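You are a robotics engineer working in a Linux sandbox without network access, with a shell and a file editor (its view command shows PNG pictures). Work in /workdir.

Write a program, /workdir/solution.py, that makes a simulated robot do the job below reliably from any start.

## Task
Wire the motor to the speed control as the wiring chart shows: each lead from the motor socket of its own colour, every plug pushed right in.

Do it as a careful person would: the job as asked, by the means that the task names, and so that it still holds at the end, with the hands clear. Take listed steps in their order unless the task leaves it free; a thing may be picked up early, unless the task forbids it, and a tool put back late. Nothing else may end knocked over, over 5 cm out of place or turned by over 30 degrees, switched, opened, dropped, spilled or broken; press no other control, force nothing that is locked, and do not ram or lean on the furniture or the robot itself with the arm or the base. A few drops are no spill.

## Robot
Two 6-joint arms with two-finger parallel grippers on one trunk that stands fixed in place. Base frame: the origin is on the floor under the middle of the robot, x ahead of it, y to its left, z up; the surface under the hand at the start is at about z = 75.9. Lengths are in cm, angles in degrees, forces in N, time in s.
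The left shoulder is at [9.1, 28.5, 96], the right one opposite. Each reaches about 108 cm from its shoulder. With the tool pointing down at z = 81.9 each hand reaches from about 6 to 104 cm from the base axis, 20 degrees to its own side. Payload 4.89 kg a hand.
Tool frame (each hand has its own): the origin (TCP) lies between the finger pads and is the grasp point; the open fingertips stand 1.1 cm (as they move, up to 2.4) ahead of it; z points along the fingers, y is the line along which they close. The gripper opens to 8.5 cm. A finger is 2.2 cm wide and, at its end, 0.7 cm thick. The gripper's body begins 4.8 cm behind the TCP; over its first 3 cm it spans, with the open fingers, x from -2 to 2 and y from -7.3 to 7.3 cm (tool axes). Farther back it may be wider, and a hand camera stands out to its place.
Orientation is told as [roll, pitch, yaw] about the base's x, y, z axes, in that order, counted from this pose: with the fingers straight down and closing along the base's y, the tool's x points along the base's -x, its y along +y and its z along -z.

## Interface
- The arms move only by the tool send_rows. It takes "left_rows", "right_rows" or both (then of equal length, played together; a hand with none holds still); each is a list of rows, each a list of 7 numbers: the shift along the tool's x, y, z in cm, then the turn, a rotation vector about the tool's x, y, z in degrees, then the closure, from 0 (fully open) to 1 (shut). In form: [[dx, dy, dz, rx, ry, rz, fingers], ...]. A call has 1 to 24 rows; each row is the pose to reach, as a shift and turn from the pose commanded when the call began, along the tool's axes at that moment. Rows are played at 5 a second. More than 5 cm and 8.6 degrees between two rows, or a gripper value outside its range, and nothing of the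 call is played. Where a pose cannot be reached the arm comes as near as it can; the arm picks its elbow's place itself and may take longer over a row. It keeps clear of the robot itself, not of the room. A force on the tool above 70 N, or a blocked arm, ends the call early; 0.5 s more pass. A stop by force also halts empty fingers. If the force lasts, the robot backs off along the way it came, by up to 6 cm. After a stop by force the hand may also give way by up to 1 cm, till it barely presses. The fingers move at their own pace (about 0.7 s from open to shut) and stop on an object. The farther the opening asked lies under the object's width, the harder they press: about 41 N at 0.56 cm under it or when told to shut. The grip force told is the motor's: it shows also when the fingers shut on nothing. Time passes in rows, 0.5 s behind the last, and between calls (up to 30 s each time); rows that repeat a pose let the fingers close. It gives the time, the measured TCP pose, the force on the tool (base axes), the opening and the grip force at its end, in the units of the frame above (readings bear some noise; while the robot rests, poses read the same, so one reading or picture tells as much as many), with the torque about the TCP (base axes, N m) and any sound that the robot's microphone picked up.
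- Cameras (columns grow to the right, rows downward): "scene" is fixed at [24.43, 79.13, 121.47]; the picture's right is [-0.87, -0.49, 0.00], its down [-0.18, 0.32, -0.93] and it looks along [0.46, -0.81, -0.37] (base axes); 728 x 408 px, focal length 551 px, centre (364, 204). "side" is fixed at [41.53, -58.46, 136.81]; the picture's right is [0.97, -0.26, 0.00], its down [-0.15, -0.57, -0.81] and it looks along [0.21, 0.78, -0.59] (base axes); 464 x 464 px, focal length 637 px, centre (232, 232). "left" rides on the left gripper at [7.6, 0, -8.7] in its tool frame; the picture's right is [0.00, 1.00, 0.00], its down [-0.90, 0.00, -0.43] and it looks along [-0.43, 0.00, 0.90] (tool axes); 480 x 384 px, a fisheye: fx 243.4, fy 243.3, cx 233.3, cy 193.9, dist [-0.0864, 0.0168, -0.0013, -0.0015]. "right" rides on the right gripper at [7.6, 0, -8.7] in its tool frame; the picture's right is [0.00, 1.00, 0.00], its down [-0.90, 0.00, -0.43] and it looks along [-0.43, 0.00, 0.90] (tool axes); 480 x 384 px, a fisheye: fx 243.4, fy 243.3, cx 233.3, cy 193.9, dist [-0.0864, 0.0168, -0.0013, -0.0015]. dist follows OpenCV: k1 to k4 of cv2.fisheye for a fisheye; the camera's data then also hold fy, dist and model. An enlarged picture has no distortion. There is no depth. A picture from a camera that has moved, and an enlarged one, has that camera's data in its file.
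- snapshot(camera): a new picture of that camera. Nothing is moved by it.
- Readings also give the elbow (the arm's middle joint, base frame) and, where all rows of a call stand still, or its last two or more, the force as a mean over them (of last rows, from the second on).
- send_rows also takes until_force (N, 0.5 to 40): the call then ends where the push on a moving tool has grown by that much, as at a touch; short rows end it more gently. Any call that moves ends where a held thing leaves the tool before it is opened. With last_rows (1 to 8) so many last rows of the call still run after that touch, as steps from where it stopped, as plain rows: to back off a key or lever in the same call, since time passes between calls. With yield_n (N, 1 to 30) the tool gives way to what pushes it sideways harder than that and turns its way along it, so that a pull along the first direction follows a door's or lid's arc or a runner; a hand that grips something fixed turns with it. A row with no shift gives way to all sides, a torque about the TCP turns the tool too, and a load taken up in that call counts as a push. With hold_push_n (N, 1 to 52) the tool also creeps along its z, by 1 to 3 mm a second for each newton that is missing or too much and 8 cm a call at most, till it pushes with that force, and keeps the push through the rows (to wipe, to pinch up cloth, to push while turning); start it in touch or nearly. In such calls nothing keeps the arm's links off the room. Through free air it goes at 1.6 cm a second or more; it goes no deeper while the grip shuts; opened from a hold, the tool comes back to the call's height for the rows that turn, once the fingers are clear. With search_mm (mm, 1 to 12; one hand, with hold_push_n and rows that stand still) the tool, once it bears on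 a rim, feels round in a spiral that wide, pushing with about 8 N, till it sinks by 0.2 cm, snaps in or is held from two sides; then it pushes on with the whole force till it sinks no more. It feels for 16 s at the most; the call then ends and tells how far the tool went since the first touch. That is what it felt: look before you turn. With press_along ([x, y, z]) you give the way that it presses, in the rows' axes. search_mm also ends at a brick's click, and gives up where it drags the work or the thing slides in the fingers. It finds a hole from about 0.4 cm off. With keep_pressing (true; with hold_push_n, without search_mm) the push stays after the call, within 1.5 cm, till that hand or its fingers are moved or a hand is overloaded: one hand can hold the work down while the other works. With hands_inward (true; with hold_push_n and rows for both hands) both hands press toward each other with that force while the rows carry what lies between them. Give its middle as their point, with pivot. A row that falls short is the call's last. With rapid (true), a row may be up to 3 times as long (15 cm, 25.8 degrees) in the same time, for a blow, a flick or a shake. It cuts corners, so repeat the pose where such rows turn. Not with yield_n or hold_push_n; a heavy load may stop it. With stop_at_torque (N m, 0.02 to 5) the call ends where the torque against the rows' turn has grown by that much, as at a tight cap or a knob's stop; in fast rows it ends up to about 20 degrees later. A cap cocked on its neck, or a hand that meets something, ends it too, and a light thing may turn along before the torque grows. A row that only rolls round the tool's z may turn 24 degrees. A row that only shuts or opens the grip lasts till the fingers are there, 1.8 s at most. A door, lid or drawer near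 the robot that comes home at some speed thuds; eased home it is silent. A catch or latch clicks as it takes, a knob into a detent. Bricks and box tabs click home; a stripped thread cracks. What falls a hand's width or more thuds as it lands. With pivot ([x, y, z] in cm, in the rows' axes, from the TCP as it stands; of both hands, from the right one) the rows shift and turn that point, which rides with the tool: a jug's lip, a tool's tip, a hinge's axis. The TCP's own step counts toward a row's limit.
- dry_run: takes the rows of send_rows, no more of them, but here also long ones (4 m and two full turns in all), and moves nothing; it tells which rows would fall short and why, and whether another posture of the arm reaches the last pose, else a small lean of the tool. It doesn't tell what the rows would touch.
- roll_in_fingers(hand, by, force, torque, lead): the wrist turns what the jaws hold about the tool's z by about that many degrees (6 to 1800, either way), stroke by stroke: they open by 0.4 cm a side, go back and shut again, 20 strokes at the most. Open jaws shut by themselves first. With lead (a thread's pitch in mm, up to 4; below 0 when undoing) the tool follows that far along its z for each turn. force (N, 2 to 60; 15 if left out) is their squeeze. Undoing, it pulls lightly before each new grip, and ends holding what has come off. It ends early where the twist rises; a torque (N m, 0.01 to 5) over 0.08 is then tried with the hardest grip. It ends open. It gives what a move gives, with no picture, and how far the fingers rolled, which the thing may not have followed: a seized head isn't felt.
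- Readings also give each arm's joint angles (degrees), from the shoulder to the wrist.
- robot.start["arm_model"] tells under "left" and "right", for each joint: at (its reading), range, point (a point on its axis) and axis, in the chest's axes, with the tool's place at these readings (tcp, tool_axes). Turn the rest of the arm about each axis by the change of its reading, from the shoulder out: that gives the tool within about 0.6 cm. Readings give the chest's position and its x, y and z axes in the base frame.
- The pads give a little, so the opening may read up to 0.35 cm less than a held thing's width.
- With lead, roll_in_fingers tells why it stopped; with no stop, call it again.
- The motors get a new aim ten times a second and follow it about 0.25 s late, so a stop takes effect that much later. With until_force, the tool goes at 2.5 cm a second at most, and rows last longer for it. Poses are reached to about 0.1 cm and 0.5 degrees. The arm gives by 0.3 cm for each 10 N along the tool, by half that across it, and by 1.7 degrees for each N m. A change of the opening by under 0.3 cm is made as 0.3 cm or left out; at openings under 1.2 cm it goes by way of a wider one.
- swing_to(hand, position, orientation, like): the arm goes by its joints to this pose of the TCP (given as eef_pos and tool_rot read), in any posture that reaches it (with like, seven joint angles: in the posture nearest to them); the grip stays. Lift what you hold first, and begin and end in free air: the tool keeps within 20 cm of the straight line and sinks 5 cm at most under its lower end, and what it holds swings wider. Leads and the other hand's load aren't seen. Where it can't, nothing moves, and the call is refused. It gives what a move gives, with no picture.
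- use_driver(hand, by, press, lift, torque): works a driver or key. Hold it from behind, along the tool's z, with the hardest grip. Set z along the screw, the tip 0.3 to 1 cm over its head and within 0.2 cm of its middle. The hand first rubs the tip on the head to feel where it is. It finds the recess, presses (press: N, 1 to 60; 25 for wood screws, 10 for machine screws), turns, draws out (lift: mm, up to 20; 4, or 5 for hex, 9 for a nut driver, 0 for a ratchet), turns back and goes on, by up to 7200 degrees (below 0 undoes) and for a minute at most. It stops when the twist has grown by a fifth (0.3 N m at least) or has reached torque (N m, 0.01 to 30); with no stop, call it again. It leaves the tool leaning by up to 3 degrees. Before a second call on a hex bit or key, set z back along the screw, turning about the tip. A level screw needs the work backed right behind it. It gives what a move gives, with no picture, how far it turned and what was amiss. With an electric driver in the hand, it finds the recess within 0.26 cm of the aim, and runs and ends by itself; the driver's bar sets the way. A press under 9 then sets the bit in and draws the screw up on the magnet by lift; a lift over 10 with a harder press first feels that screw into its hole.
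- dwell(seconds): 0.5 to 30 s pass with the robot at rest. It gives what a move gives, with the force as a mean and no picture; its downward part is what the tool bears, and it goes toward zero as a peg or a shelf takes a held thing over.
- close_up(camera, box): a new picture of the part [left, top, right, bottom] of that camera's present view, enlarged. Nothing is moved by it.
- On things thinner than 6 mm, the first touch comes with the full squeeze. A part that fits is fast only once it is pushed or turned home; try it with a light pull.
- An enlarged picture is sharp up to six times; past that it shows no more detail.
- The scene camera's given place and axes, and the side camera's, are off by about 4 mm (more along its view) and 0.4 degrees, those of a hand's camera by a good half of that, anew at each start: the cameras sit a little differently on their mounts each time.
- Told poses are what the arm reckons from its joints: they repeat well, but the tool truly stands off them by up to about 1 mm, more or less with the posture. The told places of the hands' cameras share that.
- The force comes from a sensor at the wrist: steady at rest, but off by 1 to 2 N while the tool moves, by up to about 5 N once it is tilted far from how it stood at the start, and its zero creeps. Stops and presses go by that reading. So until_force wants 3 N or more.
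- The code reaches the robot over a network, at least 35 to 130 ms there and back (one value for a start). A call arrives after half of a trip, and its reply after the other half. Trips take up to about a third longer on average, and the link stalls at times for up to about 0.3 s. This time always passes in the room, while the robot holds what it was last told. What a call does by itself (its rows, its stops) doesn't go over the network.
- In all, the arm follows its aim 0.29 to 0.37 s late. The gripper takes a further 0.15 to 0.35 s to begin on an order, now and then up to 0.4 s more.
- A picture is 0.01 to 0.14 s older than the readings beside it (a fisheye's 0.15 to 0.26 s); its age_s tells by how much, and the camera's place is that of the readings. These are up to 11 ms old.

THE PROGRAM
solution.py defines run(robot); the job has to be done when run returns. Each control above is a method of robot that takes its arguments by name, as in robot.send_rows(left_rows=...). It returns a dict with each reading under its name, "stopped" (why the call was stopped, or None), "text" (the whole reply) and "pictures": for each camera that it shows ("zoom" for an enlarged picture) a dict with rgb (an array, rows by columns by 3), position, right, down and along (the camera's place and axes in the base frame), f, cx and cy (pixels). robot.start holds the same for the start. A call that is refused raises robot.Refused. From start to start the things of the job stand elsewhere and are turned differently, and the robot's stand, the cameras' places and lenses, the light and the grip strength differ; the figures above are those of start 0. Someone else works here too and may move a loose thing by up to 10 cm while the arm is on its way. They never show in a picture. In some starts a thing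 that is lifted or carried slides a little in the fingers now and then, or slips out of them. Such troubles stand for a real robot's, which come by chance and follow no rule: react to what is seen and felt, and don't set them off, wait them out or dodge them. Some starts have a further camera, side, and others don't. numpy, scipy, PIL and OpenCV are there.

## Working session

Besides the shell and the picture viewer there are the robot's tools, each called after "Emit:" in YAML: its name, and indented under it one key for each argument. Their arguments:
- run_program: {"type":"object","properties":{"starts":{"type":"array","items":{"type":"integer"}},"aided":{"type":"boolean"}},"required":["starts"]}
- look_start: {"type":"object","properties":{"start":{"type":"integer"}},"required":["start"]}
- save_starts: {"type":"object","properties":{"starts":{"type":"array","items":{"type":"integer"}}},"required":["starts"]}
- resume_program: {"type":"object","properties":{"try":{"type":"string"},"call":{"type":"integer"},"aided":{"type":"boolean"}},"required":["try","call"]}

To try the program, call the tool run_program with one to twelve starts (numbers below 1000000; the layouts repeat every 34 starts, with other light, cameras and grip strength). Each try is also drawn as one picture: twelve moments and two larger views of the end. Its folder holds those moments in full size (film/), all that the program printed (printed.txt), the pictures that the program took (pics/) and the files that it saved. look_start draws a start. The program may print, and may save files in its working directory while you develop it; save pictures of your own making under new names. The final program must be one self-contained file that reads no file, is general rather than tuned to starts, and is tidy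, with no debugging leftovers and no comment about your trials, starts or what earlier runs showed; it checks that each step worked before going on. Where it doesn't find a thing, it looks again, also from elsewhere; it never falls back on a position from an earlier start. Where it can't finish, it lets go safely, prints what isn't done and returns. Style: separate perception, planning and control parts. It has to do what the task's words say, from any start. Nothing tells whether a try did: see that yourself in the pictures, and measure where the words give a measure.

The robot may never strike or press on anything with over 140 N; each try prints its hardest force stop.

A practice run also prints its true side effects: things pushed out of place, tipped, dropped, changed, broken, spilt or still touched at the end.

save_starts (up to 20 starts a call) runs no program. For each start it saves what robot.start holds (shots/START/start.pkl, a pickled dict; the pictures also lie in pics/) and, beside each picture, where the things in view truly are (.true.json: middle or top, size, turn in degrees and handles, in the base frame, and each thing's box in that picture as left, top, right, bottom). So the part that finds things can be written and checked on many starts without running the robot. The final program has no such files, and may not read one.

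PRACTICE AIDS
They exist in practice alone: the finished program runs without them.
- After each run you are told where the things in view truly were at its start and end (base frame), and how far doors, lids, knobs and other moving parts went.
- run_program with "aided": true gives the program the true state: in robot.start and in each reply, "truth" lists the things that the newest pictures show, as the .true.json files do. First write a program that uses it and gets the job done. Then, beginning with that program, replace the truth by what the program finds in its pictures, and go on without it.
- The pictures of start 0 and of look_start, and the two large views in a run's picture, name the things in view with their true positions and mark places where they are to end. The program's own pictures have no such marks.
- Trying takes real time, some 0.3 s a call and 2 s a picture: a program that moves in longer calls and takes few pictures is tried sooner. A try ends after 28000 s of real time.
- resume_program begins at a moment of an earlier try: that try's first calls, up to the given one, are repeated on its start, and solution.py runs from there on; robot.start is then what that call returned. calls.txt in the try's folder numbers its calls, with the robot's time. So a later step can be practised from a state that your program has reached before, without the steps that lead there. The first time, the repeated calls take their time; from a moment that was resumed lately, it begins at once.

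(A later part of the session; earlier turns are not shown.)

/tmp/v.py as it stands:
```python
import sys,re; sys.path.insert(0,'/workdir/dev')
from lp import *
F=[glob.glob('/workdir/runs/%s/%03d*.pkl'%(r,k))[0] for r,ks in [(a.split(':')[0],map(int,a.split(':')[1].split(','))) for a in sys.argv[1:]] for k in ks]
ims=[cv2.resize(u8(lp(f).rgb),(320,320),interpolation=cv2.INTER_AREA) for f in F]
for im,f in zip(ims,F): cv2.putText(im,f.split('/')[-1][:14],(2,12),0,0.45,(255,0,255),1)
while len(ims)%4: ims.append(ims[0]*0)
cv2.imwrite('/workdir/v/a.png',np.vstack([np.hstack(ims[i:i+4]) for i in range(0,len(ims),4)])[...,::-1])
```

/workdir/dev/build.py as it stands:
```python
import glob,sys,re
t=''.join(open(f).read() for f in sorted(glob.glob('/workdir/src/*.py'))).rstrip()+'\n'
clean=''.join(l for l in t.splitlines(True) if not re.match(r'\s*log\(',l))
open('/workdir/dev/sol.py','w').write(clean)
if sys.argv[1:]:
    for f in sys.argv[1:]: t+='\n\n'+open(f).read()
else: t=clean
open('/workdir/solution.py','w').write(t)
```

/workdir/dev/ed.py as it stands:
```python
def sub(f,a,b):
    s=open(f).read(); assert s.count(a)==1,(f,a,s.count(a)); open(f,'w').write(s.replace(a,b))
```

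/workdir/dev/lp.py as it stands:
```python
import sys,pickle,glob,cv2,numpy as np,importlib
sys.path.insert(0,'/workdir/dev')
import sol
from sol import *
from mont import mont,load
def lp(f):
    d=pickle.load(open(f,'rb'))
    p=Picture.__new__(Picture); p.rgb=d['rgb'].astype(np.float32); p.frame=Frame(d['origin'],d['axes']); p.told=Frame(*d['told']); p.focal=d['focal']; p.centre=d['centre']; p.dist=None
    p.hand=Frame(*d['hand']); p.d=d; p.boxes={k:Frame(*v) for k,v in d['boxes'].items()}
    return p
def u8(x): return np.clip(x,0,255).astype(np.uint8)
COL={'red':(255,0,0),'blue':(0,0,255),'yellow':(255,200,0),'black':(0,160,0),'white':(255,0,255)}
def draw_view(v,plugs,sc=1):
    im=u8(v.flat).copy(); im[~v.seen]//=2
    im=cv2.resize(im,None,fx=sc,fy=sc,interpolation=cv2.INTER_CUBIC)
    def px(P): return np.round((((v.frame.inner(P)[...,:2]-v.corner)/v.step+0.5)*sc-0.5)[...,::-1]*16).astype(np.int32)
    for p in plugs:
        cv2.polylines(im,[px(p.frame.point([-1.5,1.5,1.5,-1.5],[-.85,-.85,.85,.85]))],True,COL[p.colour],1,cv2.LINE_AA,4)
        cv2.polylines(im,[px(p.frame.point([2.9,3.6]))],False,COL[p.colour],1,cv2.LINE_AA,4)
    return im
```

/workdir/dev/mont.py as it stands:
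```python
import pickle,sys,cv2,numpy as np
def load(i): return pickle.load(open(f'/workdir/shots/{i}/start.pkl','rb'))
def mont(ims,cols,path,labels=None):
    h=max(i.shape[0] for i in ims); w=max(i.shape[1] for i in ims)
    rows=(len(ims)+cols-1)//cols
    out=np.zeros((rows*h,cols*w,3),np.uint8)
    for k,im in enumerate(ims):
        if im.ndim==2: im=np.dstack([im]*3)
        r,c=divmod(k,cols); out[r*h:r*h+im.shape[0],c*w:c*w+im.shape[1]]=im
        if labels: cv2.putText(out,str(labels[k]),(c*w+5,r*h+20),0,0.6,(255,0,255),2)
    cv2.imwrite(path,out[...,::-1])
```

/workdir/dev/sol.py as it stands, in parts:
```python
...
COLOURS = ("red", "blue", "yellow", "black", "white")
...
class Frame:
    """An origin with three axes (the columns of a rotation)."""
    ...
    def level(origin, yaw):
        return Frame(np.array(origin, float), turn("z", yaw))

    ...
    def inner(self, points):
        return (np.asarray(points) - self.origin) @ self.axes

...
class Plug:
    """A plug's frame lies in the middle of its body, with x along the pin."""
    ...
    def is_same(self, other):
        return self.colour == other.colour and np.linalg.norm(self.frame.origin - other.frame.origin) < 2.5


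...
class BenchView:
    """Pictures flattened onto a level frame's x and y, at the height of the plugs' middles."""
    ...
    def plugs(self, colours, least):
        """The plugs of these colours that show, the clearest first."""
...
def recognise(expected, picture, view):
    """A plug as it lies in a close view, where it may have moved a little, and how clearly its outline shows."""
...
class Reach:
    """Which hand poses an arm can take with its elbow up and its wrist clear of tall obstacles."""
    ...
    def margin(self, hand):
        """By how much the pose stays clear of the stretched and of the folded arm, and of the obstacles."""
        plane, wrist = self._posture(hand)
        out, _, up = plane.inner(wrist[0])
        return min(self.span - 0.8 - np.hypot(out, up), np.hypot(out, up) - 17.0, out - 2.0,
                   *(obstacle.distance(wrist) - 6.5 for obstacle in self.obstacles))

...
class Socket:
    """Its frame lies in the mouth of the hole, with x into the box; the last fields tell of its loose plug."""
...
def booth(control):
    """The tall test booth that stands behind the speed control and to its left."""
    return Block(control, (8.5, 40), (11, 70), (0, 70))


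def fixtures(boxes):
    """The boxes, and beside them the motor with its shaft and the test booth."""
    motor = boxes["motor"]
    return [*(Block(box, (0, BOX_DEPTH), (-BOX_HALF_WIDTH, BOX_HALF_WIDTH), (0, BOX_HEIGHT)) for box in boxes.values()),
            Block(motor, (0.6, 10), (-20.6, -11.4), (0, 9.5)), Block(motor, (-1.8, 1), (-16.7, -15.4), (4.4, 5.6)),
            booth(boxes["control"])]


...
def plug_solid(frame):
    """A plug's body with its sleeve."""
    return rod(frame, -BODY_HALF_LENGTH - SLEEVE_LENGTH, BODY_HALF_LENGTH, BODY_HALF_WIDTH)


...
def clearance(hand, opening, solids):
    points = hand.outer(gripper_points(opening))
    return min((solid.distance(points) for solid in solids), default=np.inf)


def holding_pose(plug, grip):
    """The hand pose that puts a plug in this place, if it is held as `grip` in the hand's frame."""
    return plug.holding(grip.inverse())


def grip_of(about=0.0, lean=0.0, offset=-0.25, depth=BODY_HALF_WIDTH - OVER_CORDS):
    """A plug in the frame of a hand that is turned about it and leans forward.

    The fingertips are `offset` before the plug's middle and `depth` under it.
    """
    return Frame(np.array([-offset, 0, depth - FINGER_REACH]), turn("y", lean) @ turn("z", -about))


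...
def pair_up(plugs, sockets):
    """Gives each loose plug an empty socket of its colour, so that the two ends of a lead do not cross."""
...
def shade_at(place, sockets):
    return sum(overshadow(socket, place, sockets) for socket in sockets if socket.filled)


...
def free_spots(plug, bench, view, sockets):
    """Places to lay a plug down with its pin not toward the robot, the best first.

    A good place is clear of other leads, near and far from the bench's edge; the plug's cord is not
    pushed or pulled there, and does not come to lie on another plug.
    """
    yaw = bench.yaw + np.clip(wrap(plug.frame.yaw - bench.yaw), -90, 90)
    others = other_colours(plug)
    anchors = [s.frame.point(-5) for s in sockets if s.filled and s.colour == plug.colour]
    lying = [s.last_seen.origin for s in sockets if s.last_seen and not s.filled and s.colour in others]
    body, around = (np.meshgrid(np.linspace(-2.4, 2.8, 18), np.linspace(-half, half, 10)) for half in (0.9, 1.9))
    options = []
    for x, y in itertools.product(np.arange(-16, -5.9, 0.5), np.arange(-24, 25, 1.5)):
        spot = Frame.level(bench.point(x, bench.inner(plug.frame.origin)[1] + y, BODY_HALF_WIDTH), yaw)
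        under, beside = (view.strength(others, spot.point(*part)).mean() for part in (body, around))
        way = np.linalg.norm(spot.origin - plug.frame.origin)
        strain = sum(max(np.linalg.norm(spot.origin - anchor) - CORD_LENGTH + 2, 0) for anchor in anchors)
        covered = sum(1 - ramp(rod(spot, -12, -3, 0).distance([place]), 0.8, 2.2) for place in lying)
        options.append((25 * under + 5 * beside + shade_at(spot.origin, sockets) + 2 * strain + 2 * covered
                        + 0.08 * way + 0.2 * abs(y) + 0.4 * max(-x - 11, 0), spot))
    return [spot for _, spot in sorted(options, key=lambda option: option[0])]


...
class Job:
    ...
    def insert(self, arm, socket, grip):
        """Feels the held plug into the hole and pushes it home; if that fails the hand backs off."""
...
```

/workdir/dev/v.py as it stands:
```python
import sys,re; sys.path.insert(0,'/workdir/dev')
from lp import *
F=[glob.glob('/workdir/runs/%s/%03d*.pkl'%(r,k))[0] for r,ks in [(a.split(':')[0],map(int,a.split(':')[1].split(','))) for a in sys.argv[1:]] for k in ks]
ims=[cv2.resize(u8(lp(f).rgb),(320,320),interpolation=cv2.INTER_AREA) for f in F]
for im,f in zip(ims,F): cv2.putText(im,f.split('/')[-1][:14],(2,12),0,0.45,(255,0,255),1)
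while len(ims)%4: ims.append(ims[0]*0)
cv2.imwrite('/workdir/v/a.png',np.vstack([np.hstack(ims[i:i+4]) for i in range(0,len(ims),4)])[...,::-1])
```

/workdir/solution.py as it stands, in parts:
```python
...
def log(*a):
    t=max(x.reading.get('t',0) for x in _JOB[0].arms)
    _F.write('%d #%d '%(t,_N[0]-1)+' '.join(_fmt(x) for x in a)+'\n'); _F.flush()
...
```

Emit:
run_program:
  starts: [58,61,65,92,95,99]

```text
start 58: the program ran to its end; ended at 544 s after 265 calls; force stops 0; side effects: none; picture: runs/040_start58/film.png
truly, at the start (base frame, cm): yellow patch lead middle [71.4, -13.0, 76.2]; yellow plug middle [70.6, 7.5, 76.5], turned 70.0 degrees; yellow plug middle [72.1, -33.5, 76.5], turned -84.0 degrees; white patch lead middle [80.1, -1.4, 76.3]; white plug middle [84.4, 18.6, 76.5], turned 104.0 degrees; white plug middle [73.9, -20.9, 76.6], turned -110.0 degrees; black patch lead middle [76.7, -17.5, 76.2]; black plug middle [77.1, 3.0, 76.5], turned 100.0 degrees; black plug middle [78.2, -37.8, 76.5], turned -86.0 degrees; blue patch lead middle [80.9, -10.5, 76.3]; blue plug middle [79.8, 10.0, 76.6], turned 96.0 degrees; blue plug middle [81.6, -30.9, 76.5], turned -67.0 degrees; red patch lead middle [83.7, -17.9, 76.2]; red plug middle [84.8, 2.5, 76.5], turned 93.0 degrees; red plug middle [82.6, -38.4, 76.5], turned -98.0 degrees
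truly, at the end (base frame, cm): yellow patch lead middle [77.7, -17.1, 78.6]; yellow plug middle [86.2, -4.1, 79.9], turned 89.0 degrees; yellow plug middle [86.2, -30.7, 79.9], turned -8.0 degrees; white patch lead middle [77.8, -6.6, 78.1]; white plug middle [86.2, 6.7, 79.9], turned -24.0 degrees; white plug middle [86.2, -19.9, 79.9], turned 169.0 degrees; black patch lead middle [76.3, -17.5, 77.8]; black plug middle [86.2, -7.7, 79.9], turned -72.0 degrees; black plug middle [86.2, -27.1, 79.9], turned -87.0 degrees; blue patch lead middle [77.4, -8.1, 78.2]; blue plug middle [86.2, 3.1, 79.9], turned 90.0 degrees; blue plug middle [86.2, -16.3, 79.9], turned -86.0 degrees; red patch lead middle [77.0, -12.4, 77.7]; red plug middle [86.2, -0.5, 79.9], turned -92.0 degrees; red plug middle [86.2, -23.5, 79.9], turned -14.0 degrees
truly, parts that move: meter switch turns from 0 (shut) to 90 (open) degrees: 0 at the start, 0 to 0 on the way, 0 at the end; red mains switch turns from 0 (shut) to 90 (open) degrees: 0 at the start, 0 to 0 on the way, 0 at the end

start 61: the program ran to its end; ended at 689 s after 332 calls; force stops 0; side effects: none; picture: runs/040_start61/film.png
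truly, at the start (base frame, cm): yellow patch lead middle [71.9, -5.4, 76.2]; yellow plug middle [71.6, 15.1, 76.5], turned 69.0 degrees; yellow plug middle [72.2, -25.9, 76.5], turned -84.0 degrees; white patch lead middle [74.7, 7.4, 76.2]; white plug middle [74.8, 27.9, 76.5], turned 74.0 degrees; white plug middle [74.4, -13.1, 76.5], turned -95.0 degrees; black patch lead middle [78.4, 6.2, 76.2]; black plug middle [78.1, 26.7, 76.5], turned 80.0 degrees; black plug middle [78.6, -14.3, 76.5], turned -87.0 degrees; blue patch lead middle [81.4, 4.6, 76.2]; blue plug middle [81.1, 25.1, 76.5], turned 118.0 degrees; blue plug middle [81.7, -15.9, 76.5], turned -104.0 degrees; red patch lead middle [86.0, 0.3, 76.2]; red plug middle [85.2, 20.8, 76.5], turned 98.0 degrees; red plug middle [86.9, -20.2, 76.5], turned -94.0 degrees
truly, at the end (base frame, cm): yellow patch lead middle [77.6, -2.5, 78.7]; yellow plug middle [86.2, 10.9, 79.9], turned -7.0 degrees; yellow plug middle [86.2, -15.7, 79.9], turned -7.0 degrees; white patch lead middle [77.7, 8.4, 78.4]; white plug middle [86.2, 21.7, 79.9], turned 22.0 degrees; white plug middle [86.2, -4.9, 79.9], turned 89.0 degrees; black patch lead middle [76.8, -0.6, 78.1]; black plug middle [86.2, 7.3, 79.9], turned -47.0 degrees; black plug middle [86.2, -12.1, 79.9], turned -90.0 degrees; blue patch lead middle [76.4, 7.8, 77.8]; blue plug middle [86.2, 18.1, 79.9], turned 124.0 degrees; blue plug middle [86.2, -1.3, 79.9], turned -90.0 degrees; red patch lead middle [76.9, 2.7, 77.8]; red plug middle [86.2, 14.5, 79.9], turned -116.0 degrees; red plug middle [86.2, -8.5, 79.9], turned 93.0 degrees
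truly, parts that move: meter switch turns from 0 (shut) to 90 (open) degrees: 0 at the start, 0 to 0 on the way, 0 at the end; red mains switch turns from 0 (shut) to 90 (open) degrees: 0 at the start, 0 to 0 on the way, 0 at the end

start 65: the program ran to its end; ended at 587 s after 271 calls; force stops 0; side effects: none; picture: runs/040_start65/film.png
truly, at the start (base frame, cm): yellow patch lead middle [66.5, 6.1, 76.2]; yellow plug middle [66.7, 26.6, 76.5], turned 68.0 degrees; yellow plug middle [66.2, -14.4, 76.5], turned -86.0 degrees; white patch lead middle [69.7, 1.4, 76.2]; white plug middle [70.0, 21.9, 76.5], turned 73.0 degrees; white plug middle [69.2, -19.1, 76.5], turned -95.0 degrees; black patch lead middle [73.0, -7.3, 76.2]; black plug middle [74.9, 13.1, 76.5], turned 74.0 degrees; black plug middle [70.9, -27.7, 76.5], turned -93.0 degrees; blue patch lead middle [75.8, 1.1, 76.2]; blue plug middle [75.8, 21.6, 76.5], turned 117.0 degrees; blue plug middle [75.9, -19.4, 76.5], turned -104.0 degrees; red patch lead middle [81.0, -6.5, 76.2]; red plug middle [79.6, 13.9, 76.5], turned 99.0 degrees; red plug middle [82.5, -27.0, 76.5], turned -77.0 degrees
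truly, at the end (base frame, cm): yellow patch lead middle [72.7, -6.8, 79.0]; yellow plug middle [81.2, 5.9, 79.9], turned -24.0 degrees; yellow plug middle [81.2, -20.7, 79.9], turned -12.0 degrees; white patch lead middle [72.7, 3.3, 78.7]; white plug middle [81.2, 16.7, 79.9], turned -168.0 degrees; white plug middle [81.2, -9.9, 79.9], turned 9.0 degrees; black patch lead middle [71.4, -7.7, 77.9]; black plug middle [81.2, 2.3, 79.9], turned -99.0 degrees; black plug middle [81.2, -17.1, 79.9], turned -98.0 degrees; blue patch lead middle [71.3, 3.4, 77.7]; blue plug middle [81.2, 13.1, 79.9], turned -48.0 degrees; blue plug middle [81.2, -6.3, 79.9], turned 128.0 degrees; red patch lead middle [71.9, -2.4, 77.9]; red plug middle [81.2, 9.5, 79.9], turned -92.0 degrees; red plug middle [81.2, -13.5, 79.9], turned 60.0 degrees
truly, parts that move: meter switch turns from 0 (shut) to 90 (open) degrees: 0 at the start, 0 to 0 on the way, 0 at the end; red mains switch turns from 0 (shut) to 90 (open) degrees: 0 at the start, 0 to 0 on the way, 0 at the end

start 92: the program ran to its end; ended at 569 s after 265 calls; force stops 0; side effects: none; picture: runs/040_start92/film.png
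truly, at the start (base frame, cm): yellow patch lead middle [71.4, -13.0, 76.2]; yellow plug middle [70.6, 7.5, 76.5], turned 70.0 degrees; yellow plug middle [72.1, -33.5, 76.5], turned -84.0 degrees; white patch lead middle [80.1, -1.4, 76.3]; white plug middle [84.4, 18.6, 76.5], turned 104.0 degrees; white plug middle [73.9, -20.9, 76.6], turned -110.0 degrees; black patch lead middle [76.8, -17.4, 76.2]; black plug middle [77.1, 3.0, 76.5], turned 100.0 degrees; black plug middle [78.2, -37.8, 76.5], turned -86.0 degrees; blue patch lead middle [80.9, -10.4, 76.3]; blue plug middle [79.8, 10.0, 76.6], turned 96.0 degrees; blue plug middle [81.7, -30.9, 76.5], turned -67.0 degrees; red patch lead middle [83.7, -17.9, 76.2]; red plug middle [84.8, 2.5, 76.5], turned 93.0 degrees; red plug middle [82.6, -38.4, 76.5], turned -98.0 degrees
truly, at the end (base frame, cm): yellow patch lead middle [77.7, -17.1, 78.7]; yellow plug middle [86.2, -4.1, 79.9], turned -33.0 degrees; yellow plug middle [86.2, -30.7, 79.9], turned -38.0 degrees; white patch lead middle [77.8, -6.4, 78.4]; white plug middle [86.2, 6.7, 79.9], turned -34.0 degrees; white plug middle [86.2, -19.9, 79.9], turned -20.0 degrees; black patch lead middle [76.4, -17.1, 77.9]; black plug middle [86.2, -7.7, 79.9], turned 102.0 degrees; black plug middle [86.2, -27.1, 79.9], turned 66.0 degrees; blue patch lead middle [77.7, -8.7, 78.0]; blue plug middle [86.2, 3.1, 79.9], turned 90.0 degrees; blue plug middle [86.2, -16.3, 79.9], turned 3.0 degrees; red patch lead middle [77.0, -12.7, 77.7]; red plug middle [86.2, -0.5, 79.9], turned -93.0 degrees; red plug middle [86.2, -23.5, 79.9], turned -125.0 degrees
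truly, parts that move: meter switch turns from 0 (shut) to 90 (open) degrees: 0 at the start, 0 to 0 on the way, 0 at the end; red mains switch turns from 0 (shut) to 90 (open) degrees: 0 at the start, 0 to 0 on the way, 0 at the end

start 95: the program ran to its end; ended at 634 s after 296 calls; force stops 0; side effects: none; picture: runs/040_start95/film.png
truly, at the start (base frame, cm): yellow patch lead middle [71.9, -5.4, 76.2]; yellow plug middle [71.6, 15.1, 76.5], turned 69.0 degrees; yellow plug middle [72.2, -25.9, 76.5], turned -84.0 degrees; white patch lead middle [74.7, 7.4, 76.2]; white plug middle [74.8, 27.9, 76.5], turned 74.0 degrees; white plug middle [74.4, -13.1, 76.5], turned -95.0 degrees; black patch lead middle [78.4, 6.2, 76.2]; black plug middle [78.1, 26.7, 76.5], turned 80.0 degrees; black plug middle [78.6, -14.3, 76.5], turned -87.0 degrees; blue patch lead middle [81.4, 4.6, 76.2]; blue plug middle [81.1, 25.1, 76.5], turned 118.0 degrees; blue plug middle [81.7, -15.9, 76.5], turned -104.0 degrees; red patch lead middle [86.0, 0.3, 76.2]; red plug middle [85.2, 20.8, 76.5], turned 98.0 degrees; red plug middle [86.9, -20.2, 76.5], turned -94.0 degrees
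truly, at the end (base frame, cm): yellow patch lead middle [77.7, -2.4, 78.6]; yellow plug middle [86.2, 10.9, 79.9], turned -10.0 degrees; yellow plug middle [86.2, -15.7, 79.9], turned 84.0 degrees; white patch lead middle [78.0, 7.8, 78.3]; white plug middle [86.2, 21.7, 79.9], turned -71.0 degrees; white plug middle [86.2, -4.9, 79.9], turned 107.0 degrees; black patch lead middle [78.0, 1.0, 77.9]; black plug middle [86.2, 7.3, 79.9], turned 35.0 degrees; black plug middle [86.2, -12.1, 79.9], turned -91.0 degrees; blue patch lead middle [82.0, 6.9, 77.6]; blue plug middle [86.1, 18.1, 79.9], turned 90.0 degrees; blue plug middle [86.2, -1.3, 79.9], turned -37.0 degrees; red patch lead middle [77.3, 3.8, 77.7]; red plug middle [86.2, 14.5, 79.9], turned -93.0 degrees; red plug middle [86.2, -8.5, 79.9], turned -134.0 degrees
truly, parts that move: meter switch turns from 0 (shut) to 90 (open) degrees: 0 at the start, 0 to 0 on the way, 0 at the end; red mains switch turns from 0 (shut) to 90 (open) degrees: 0 at the start, 0 to 0 on the way, 0 at the end

start 99: the program ran to its end; ended at 568 s after 275 calls; force stops 0; side effects: none; picture: runs/040_start99/film.png
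truly, at the start (base frame, cm): yellow patch lead middle [66.5, 6.1, 76.2]; yellow plug middle [66.7, 26.6, 76.5], turned 68.0 degrees; yellow plug middle [66.2, -14.4, 76.5], turned -86.0 degrees; white patch lead middle [69.7, 1.4, 76.2]; white plug middle [70.0, 21.9, 76.5], turned 73.0 degrees; white plug middle [69.2, -19.1, 76.5], turned -95.0 degrees; black patch lead middle [73.0, -7.3, 76.2]; black plug middle [74.9, 13.1, 76.5], turned 74.0 degrees; black plug middle [70.9, -27.7, 76.5], turned -93.0 degrees; blue patch lead middle [75.8, 1.1, 76.2]; blue plug middle [75.8, 21.6, 76.5], turned 117.0 degrees; blue plug middle [75.9, -19.4, 76.5], turned -104.0 degrees; red patch lead middle [81.0, -6.5, 76.2]; red plug middle [79.6, 13.9, 76.5], turned 99.0 degrees; red plug middle [82.5, -27.0, 76.5], turned -77.0 degrees
truly, at the end (base frame, cm): yellow patch lead middle [72.8, -6.7, 79.0]; yellow plug middle [81.2, 5.9, 79.9], turned 142.0 degrees; yellow plug middle [81.2, -20.7, 79.9], turned -165.0 degrees; white patch lead middle [72.7, 3.3, 78.7]; white plug middle [81.2, 16.7, 79.9], turned 70.0 degrees; white plug middle [81.2, -9.9, 79.9], turned -150.0 degrees; black patch lead middle [71.4, -7.7, 77.9]; black plug middle [81.2, 2.3, 79.9], turned -99.0 degrees; black plug middle [81.2, -17.1, 79.9], turned -145.0 degrees; blue patch lead middle [71.3, 3.4, 77.8]; blue plug middle [81.2, 13.1, 79.9], turned 99.0 degrees; blue plug middle [81.2, -6.3, 79.9], turned 151.0 degrees; red patch lead middle [71.8, -2.3, 77.9]; red plug middle [81.2, 9.5, 79.9], turned -91.0 degrees; red plug middle [81.2, -13.5, 79.9], turned 102.0 degrees
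truly, parts that move: meter switch turns from 0 (shut) to 90 (open) degrees: 0 at the start, 0 to 0 on the way, 0 at the end; red mains switch turns from 0 (shut) to 90 (open) degrees: 0 at the start, 0 to 0 on the way, 0 at the end
```

```bash
cd /workdir; python3 dev/odd.py runs/040* | cut -c1-330; for s in 61 95 65; do grep NEXT runs/040_start$s/log.txt | awk '{printf "%s%s(%s,%s) ", substr($4,2), substr($9,1,1), $5,$6}'; echo; done
```

```text
== 040_start58 13 tries 
#24    [red -3.6 -30.4 -59 1.05] motor 0 | grasp right None | room None
#81    [yel -15.5 -33.3 -77 0.99] motor 0 | grasp right [2.4 0 0 ] | down [-0.01 0.02 0] | grip 1.28 38.8 | held [-0.12 0 -0.02 -2.39] 1.14 | held [-0.11 0.05 -0.04 -2.4] 1.13 | held [-0.12 0.03 -0.04 -2.32] 1.11 | hole 0.01 1.27 | p0.05:0.6 push 1.36 True | ! right hand out of reach, approached as far as the arm can: row 9 (row
   . . X S S(t-7) .(t-2) .(t-1) . . . . . X
== 040_start61 16 tries 
#9    [red -0.6 -34.8 -88 0.93] motor 0 | grasp right None | room None
#24    [blu -5.7 -30.3 -89 1.04] motor 0 | grasp right [2.4 0 0 ] | down [-0.02 0.01 0.02] | grip 1.32 38.4 | held [0.12 -0.1 0.06 -4.53] 1.1 | held [0.12 -0.08 0.06 -4.57] 1.13 | held [0.14 -0.1 0.06 -4.43] 1.06 | spot -11.0 -33.25
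#46 (t8)   [blu -10.8 -28.2 -50 0.8] motor 1 | grasp right None | room None
#61 (t-5)   [whi -13.2 -27.6 -89 0.65] motor 0 | grasp right [3.8 7.0 0 <[0 0 -2.52]|[0 0 -90]>] | down [-0.05 0 -0.45] True | grip 0 28.8
#66 (t-2)   [whi -13.4 -27.0 -90 0.79] motor 1 | grasp right [3.8 7.0 0 <[0 0 -2.52]|[0 0 -90]>] | down [-0.02 -0.1 -0.28] True | grip 0 29.1
   X S .(t1) X .h(t-8) . X . X X .(t0) . .h(t-5) . .h .h
== 040_start65 12 tries 
#39    [red -0.3 -36.0 -89 0.91] motor 0 | grasp right None | room None
   .h . .h X . S(t0) . .h(t-4) . . . .
== 040_start92 12 tries 
#80    [yel -15.0 -34.5 -71 0.93] motor 0 | grasp right [2.4 0 0 ] | down [-0.07 0.01 0.05] | grip 1.31 40.1 | held [0 -0.05 0 -0.51] 1.14 | hole -0.02 1.3 | p0.03:0.5 push 1.42 True | ! right hand out of reach, approached as far as the arm can: row 9 (row 9: joint 3 at its end (1 is at the shoul
   . S S .(t0) p2h(t-9) . . . . .h . X
== 040_start95 13 tries 
#42 (t-7)   [blu -8.4 -4.8 120 0.7] control 1 | grasp left [2.4 0.5 0 ] | down [0.02 0.01 -0.66] True
#47 (t-9)   [blu -8.7 -4.6 117 0.68] control 2 | grasp left [2.4 2.19 0 <[0.25 0 -2.22]|[0 6.0 0]>] | down [-0.01 0.03 -0.04] | grip 1.31 35.9 | held [0.37 -0.01 0.01 -3.86] 1.02 | held [0.39 -0.05 0.04 2.49] 1.13 | held [0.36 -0.04 0.04 1.65] 1.09 | hole -0.06 1.21 | p0.07:0.33 push 0.34 | p0.13:0.34 push 0.34 | p-0.21:0.58 pus
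   S .h .(t-6) . S X X . . . . . .h
== 040_start99 12 tries 
#41    [red -0.4 -36.1 -89 0.89] motor 0 | grasp right None | room None
   .h .h .h X . S(t-3) . .h(t-4) . . . .
redm(-0.6,-34.8) redc(-2.1,6.1) redc(-11.1,6.4) blum(-5.7,-30.3) redm(-1.9,-29.6) bluc(-5.9,7.0) blum(-10.8,-28.2) blac(-9.3,12.4) whim(-13.2,-27.6) whim(-13.4,-27.0) whim(-13.5,-26.3) whic(-12.5,13.8) blum(-11.8,-26.4) blam(-8.1,-34.2) yelm(-15.5,-40.5) yelc(-15.6,2.1) 
redm(-0.3,-34.4) redc(-2.4,5.0) redm(-10.6,-32.9) blum(-5.4,-30.4) bluc(-7.5,11.6) bluc(-8.4,-4.8) bluc(-8.7,-4.6) whim(-12.9,-27.5) whic(-12.7,13.6) blac(-9.3,12.7) blam(-10.2,-28.1) yelm(-14.8,-40.6) yelc(-15.8,1.6) 
blum(-6.5,-28.9) blac(-7.6,3.5) blam(-11.1,-38.8) redm(-0.3,-36.0) redc(-2.8,4.5) redm(-1.3,-31.3) bluc(-5.7,15.0) redm(-6.8,-31.2) whim(-13.2,-28.3) whic(-12.3,12.3) yelc(-15.6,17.1) yelm(-14.7,-27.6) 
```

```bash
cd /workdir && grep -h "out of reach" runs/040_start58/log.txt | cut -c1-260; tail -5 runs/040_start58/log.txt | cut -c1-200; awk '/NEXT  \[blu -7.5/,/NEXT  \[blu -8.4/' runs/040_start95/log.txt | cut -c1-230; rm -f v/a.png; python3 dev/v.py 040_start95:38,39,43,48
```

```text
534 #86   ! right hand out of reach, approached as far as the arm can: row 9 (row 9: joint 3 at its end (1 is at the shoul
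529 #86   ! heard: snap
531 #86 push 1.36 True
534 #86   ! right hand out of reach, approached as far as the arm can: row 9 (row 9: joint 3 at its end (1 is at the shoul
537 #87 seats control [[0.01 1.18] [0.03 1.18] [0.01 1.19] [0.02 1.20] [-0.00 1.08]]
539 #88 seats motor [[-0.07 1.11] [-0.16 1.31] [-0.17 1.25] [-0.05 1.23] [-0.02 1.25]]
201 #34 NEXT  [blu -7.5 11.6 108 0.84] control 0
211 #35 close  [bla -9.4 12.0 89 0.85; whi -12.7 13.3 87 0.74]
211 #35 outline [blu -7.3 11.5 106 0.97] 1.95
211 #35 grasp left [3.80 7.61 0.00 <[0.55 0.00 -2.52]|[0.00 0.00 -90.00]>]
226 #35 down [0.03 0.02 -0.05] False
228 #35 grip 3.01 34.70
228 #35 spot <[-6.00 -5.05 0.65]|[0.00 0.00 90.00]>
243 #35 carry True 3.01 None
256 #38 plugs  [yel -15.7 0.5 89 1.11; yel -15.1 -40.3 -89 1.09; bla -9.3 12.4 89 1.07; bla -8.7 -28.6 -89 1.01; whi -12.9 -27.5 -89 0.92; whi -12.6 13.7 89 0.83; blu -8.2 -4.1 104 0.62; bla -18.0 -49.4 -172 0.52; bla -4.7 -49.3 1
265 #40 plugs  [yel -15.7 0.5 89 1.11; yel -15.1 -40.3 -89 1.09; bla -9.3 12.4 89 1.07; bla -8.7 -28.6 -89 1.03; whi -12.9 -27.5 -89 0.92; whi -12.6 13.7 89 0.83; blu -8.2 -4.1 104 0.62; bla 3.3 -33.3 -172 0.54; bla -18.0 -49.4 -1
273 #42 plugs  [yel -15.7 0.5 89 1.11; yel -15.1 -40.3 -89 1.09; bla -9.5 12.2 90 1.07; bla -8.7 -28.6 -89 1.03; whi -12.9 -27.5 -89 0.92; whi -12.6 13.7 89 0.83; blu -8.4 -4.8 120 0.70; bla 3.3 -33.3 -172 0.54; bla -18.0 -49.4 -1
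273 #42 hidden  []
273 #42 NEXT  [blu -8.4 -4.8 120 0.70] control 1
```

View /workdir/v/a.png

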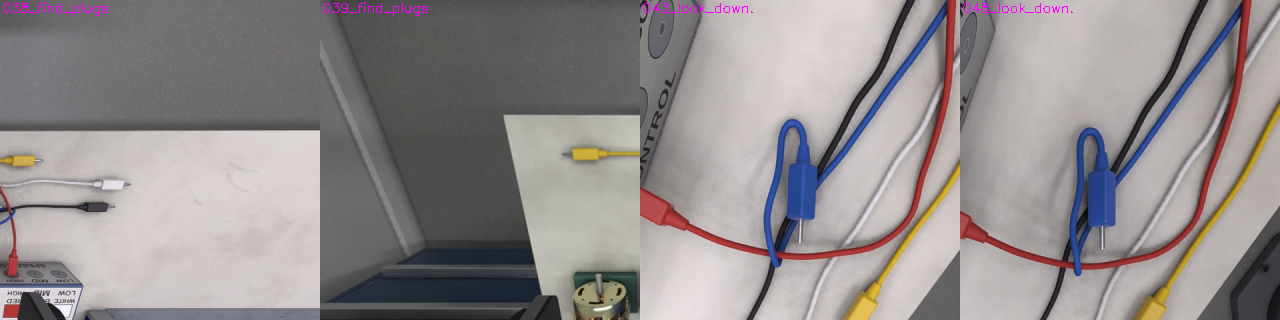

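```bash
cd /workdir && cat > /tmp/spot.py <<'EOF'
import sys; sys.path.insert(0,'/workdir/dev')
from lp import *
run,ov,cl,side,about,off=sys.argv[1],sys.argv[2].split(','),sys.argv[3],sys.argv[4],float(sys.argv[5]),float(sys.argv[6])
G=lambda k: lp(glob.glob('/workdir/runs/%s/%03d*.pkl'%(run,int(k)))[0])
P=[G(k) for k in ov]; p=G(cl); d=p.d; b=p.boxes['control']
socks=[Socket(bb,cc,Frame(oo,aa),ff) for bb,cc,oo,aa,ff in d['sockets']]
solids=fixtures(p.boxes)+[plug_solid(s.seat) for s in socks if s.filled]
view=BenchView(P,b,(-24,4),(-58,35),0.15,solids)
for pl,s in pair_up(view.plugs(COLOURS,0.65),socks): s.last_seen=pl.frame
c,o,a=d['note']['plug']; v=BenchView([p],Frame(o,a),(-7,7),(-7,7),0.08,solids)
plug,_=recognise(Plug(c,Frame(o,a),0.3),p,v); loose=[x for x in v.plugs(COLOURS,0.6) if not plug.is_same(x)]
s0=pickle.load(open('/workdir/shots/0/start.pkl','rb'))
chest=Frame(np.array(s0["chest position"]),np.array(s0["chest axes"]).T)
R={k:Reach(s0['arm_model'][k],chest) for k in('left','right')}
for r in R.values(): r.obstacles=[booth(b)]
grip=grip_of(about,0,off,-0.12); solids+=[plug_solid(x.frame) for x in loose]; n=0
for i,spot in enumerate(free_spots(plug,b,view,socks)):
    leave,take=holding_pose(spot,grip),holding_pose(spot,grip_of())
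    m=(R[side].margin(leave),R['left'].margin(take),R['right'].margin(take),clearance(leave,4,solids),clearance(take,2.4,solids))
    ok=m[0]>0.5 and max(m[1:3])>1.5 and min(m[3:])>0.4
    if i<10 or ok: print(i,b.inner(spot.origin)[:2].round(1),np.round(m,1),ok); n+=ok
    if n>6: break
EOF
ls runs/040_start95/03[0-5]*; python3 /tmp/spot.py 040_start95 32,33,34 35 left 90 0.55
```

```text
runs/040_start95/030_check_grip.pkl
runs/040_start95/031_look_at_hole.pkl
runs/040_start95/032_find_plugs.pkl
runs/040_start95/033_find_plugs.pkl
runs/040_start95/034_find_plugs.pkl
runs/040_start95/035_look_down.pkl
0 [-6.  11.5] [ 8.5  8.  -9.9  1.1  0.4] True
1 [-6.5 11.5] [ 9.   8.5 -9.5  0.6  0.2] False
2 [-6. 13.] [  8.5   8.  -10.9   1.2   0.4] False
3 [-6.5 13. ] [  9.1   8.5 -10.5   0.7   0.2] False
4 [-6. 10.] [ 8.6  8.1 -8.9  1.1  0.4] True
5 [-7.  11.5] [ 9.6  9.  -9.2  0.1 -0.1] False
6 [-6.5 10. ] [ 9.1  8.6 -8.5  0.6  0.2] False
7 [-7. 13.] [  9.6   9.  -10.2   0.2  -0.1] False
8 [-6.5 14.5] [  9.1   8.5 -11.6   0.6   0.2] False
9 [-6.  14.5] [  8.5   8.  -11.9   1.1   0.4] False
10 [-6.   8.5] [ 8.8  8.3 -7.9  1.2  0.5] True
18 [-6.5 16. ] [  9.1   8.5 -12.6   0.6   1.1] True
20 [-6. 16.] [  8.5   8.  -13.    1.1   1.2] True
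21 [-6.  7.] [ 9.1  8.6 -6.9  1.2  0.8] True
22 [-6.5  7. ] [ 9.6  9.1 -6.5  0.7  1.3] True
```

```bash
cd /workdir && python3 /tmp/spot.py 040_start95 32,33,34 35 left -90 -0.55; python3 /tmp/spot.py 040_start95 32,33,34 35 left -90 0.55 | tail -8
```

```text
0 [-6.  11.5] [ 8.5  8.  -9.9  1.1  0.4] True
1 [-6.5 11.5] [ 9.   8.5 -9.5  0.6  0.2] False
2 [-6. 13.] [  8.5   8.  -10.9   1.2   0.4] False
3 [-6.5 13. ] [  9.1   8.5 -10.5   0.7   0.2] False
4 [-6. 10.] [ 8.6  8.1 -8.9  1.1  0.4] True
5 [-7.  11.5] [ 9.6  9.  -9.2  0.1 -0.1] False
6 [-6.5 10. ] [ 9.1  8.6 -8.5  0.6  0.2] False
7 [-7. 13.] [  9.6   9.  -10.2   0.2  -0.1] False
8 [-6.5 14.5] [  9.1   8.5 -11.6   0.6   0.2] False
9 [-6.  14.5] [  8.5   8.  -11.9   1.1   0.4] False
10 [-6.   8.5] [ 8.8  8.3 -7.9  1.2  0.5] True
18 [-6.5 16. ] [  9.1   8.5 -12.6   0.6   1.1] True
20 [-6. 16.] [  8.5   8.  -13.    1.1   1.2] True
21 [-6.  7.] [ 9.1  8.6 -6.9  1.2  0.8] True
22 [-6.5  7. ] [ 9.6  9.1 -6.5  0.7  1.3] True
7 [-7. 13.] [  8.5   9.  -10.2   1.3  -0.1] False
8 [-6.5 14.5] [  8.    8.5 -11.6   1.7   0.2] False
9 [-6.  14.5] [  7.4   8.  -11.9   2.2   0.4] False
10 [-6.   8.5] [ 7.7  8.3 -7.9  2.3  0.5] True
18 [-6.5 16. ] [  8.    8.5 -12.6   1.7   1.1] True
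19 [-7. 16.] [  8.5   9.  -12.3   1.2   1.1] True
20 [-6. 16.] [  7.4   8.  -13.    2.2   1.2] True
21 [-6.  7.] [ 8.   8.6 -6.9  1.6  0.8] True
```

```bash
cd /workdir && sed -i 's/m=(R\[side\].margin(leave),/m=(R[side].twist(leave),R[side].margin(leave),/; s/ok=m\[0\]>0.5 and max(m\[1:3\])>1.5 and min(m\[3:\])>0.4/ok=abs(m[0])<170 and m[1]>0.5 and max(m[2:4])>1.5 and min(m[4:])>0.4/; s/i<10 or ok/i<3 or ok/; s/n>6/n>2/' /tmp/spot.py && python3 /tmp/spot.py 040_start95 32,33,34 35 left 90 -0.55
python3 - <<'EOF'
import sys; sys.path.insert(0,'dev')
from ed import sub
sub('src/60_plan.py','''    pushed or pulled there, and does not come to lie on another plug.
''','''    pushed or pulled there, and does not come to lie on another plug or hook round a cord that is plugged in.
''')
sub('src/60_plan.py','''        options.append((25 * under + 5 * beside + shade_at(spot.origin, sockets) + 2 * strain + 2 * covered
                        + 0.08 * way + 0.2 * abs(y) + 0.4 * max(-x - 11, 0), spot))
    return [spot for _, spot in sorted(options, key=lambda option: option[0])]
''','''        hooked = sum(np.prod(s.frame.inner([spot.origin, plug.frame.origin])[:, 1]) < -4 for s in sockets if s.filled)
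        cost = (25 * under + 5 * beside + shade_at(spot.origin, sockets) + 2 * strain + 2 * covered + 3 * hooked
                + 0.08 * way + 0.2 * abs(y) + 0.4 * max(-x - 11, 0))
        options += [(cost + abs(skew) / 10, Frame.level(spot.origin, yaw + skew)) for skew in (0, 15, -15)]
    return [spot for _, spot in sorted(options, key=lambda option: option[0])]
''')
EOF
python3 dev/build.py dev/log.py; echo after; sed -i 's/print(i,b.inner(spot.origin)\[:2\].round(1)/print(i,b.inner(spot.origin)[:2].round(1),round(spot.yaw-b.yaw)/' /tmp/spot.py; python3 /tmp/spot.py 040_start95 32,33,34 35 left 90 -0.55; awk 'length>120' dev/sol.py
```

```text
0 [-6.  11.5] [-178.3    7.4    8.    -9.9    2.2    0.4] False
1 [-6.5 11.5] [-178.2    7.9    8.5   -9.5    1.7    0.2] False
2 [-6. 13.] [-179.4    7.4    8.   -10.9    2.3    0.4] False
133 [-6.  -6.5] [-165.4    8.4    8.8    1.3    1.2    0.8] True
135 [-6.5 -5. ] [-166.3    9.4    9.9    0.8    0.5    1.3] True
142 [-6. -8.] [-164.4    7.7    8.2    2.1    2.2    0.8] True
after
0 [-6.  11.5] 90 [-178.3    7.4    8.    -9.9    2.2    0.4] False
1 [-6.5 11.5] 90 [-178.2    7.9    8.5   -9.5    1.7    0.2] False
2 [-6. 13.] 90 [-179.4    7.4    8.   -10.9    2.3    0.4] False
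60 [-6.  14.5] 105 [-165.6    7.5    7.9  -12.     2.2    0.5] True
65 [-6.   8.5] 105 [-161.1    7.7    8.2   -8.     1.5    0.6] True
66 [-6.   8.5] 75 [169.1   7.7   8.3  -7.9   2.8   0.6] True
```

```bash
cd /workdir && python3 dev/build.py && python3 -c "import ast;ast.parse(open('/workdir/solution.py').read())" && md5sum solution.py && grep -c "^ *log(" solution.py; rm -rf /tmp/src_v12; cp -r src /tmp/src_v12
```

```text
5f669b72e39bad62badedcf075036c2b  solution.py
0
```

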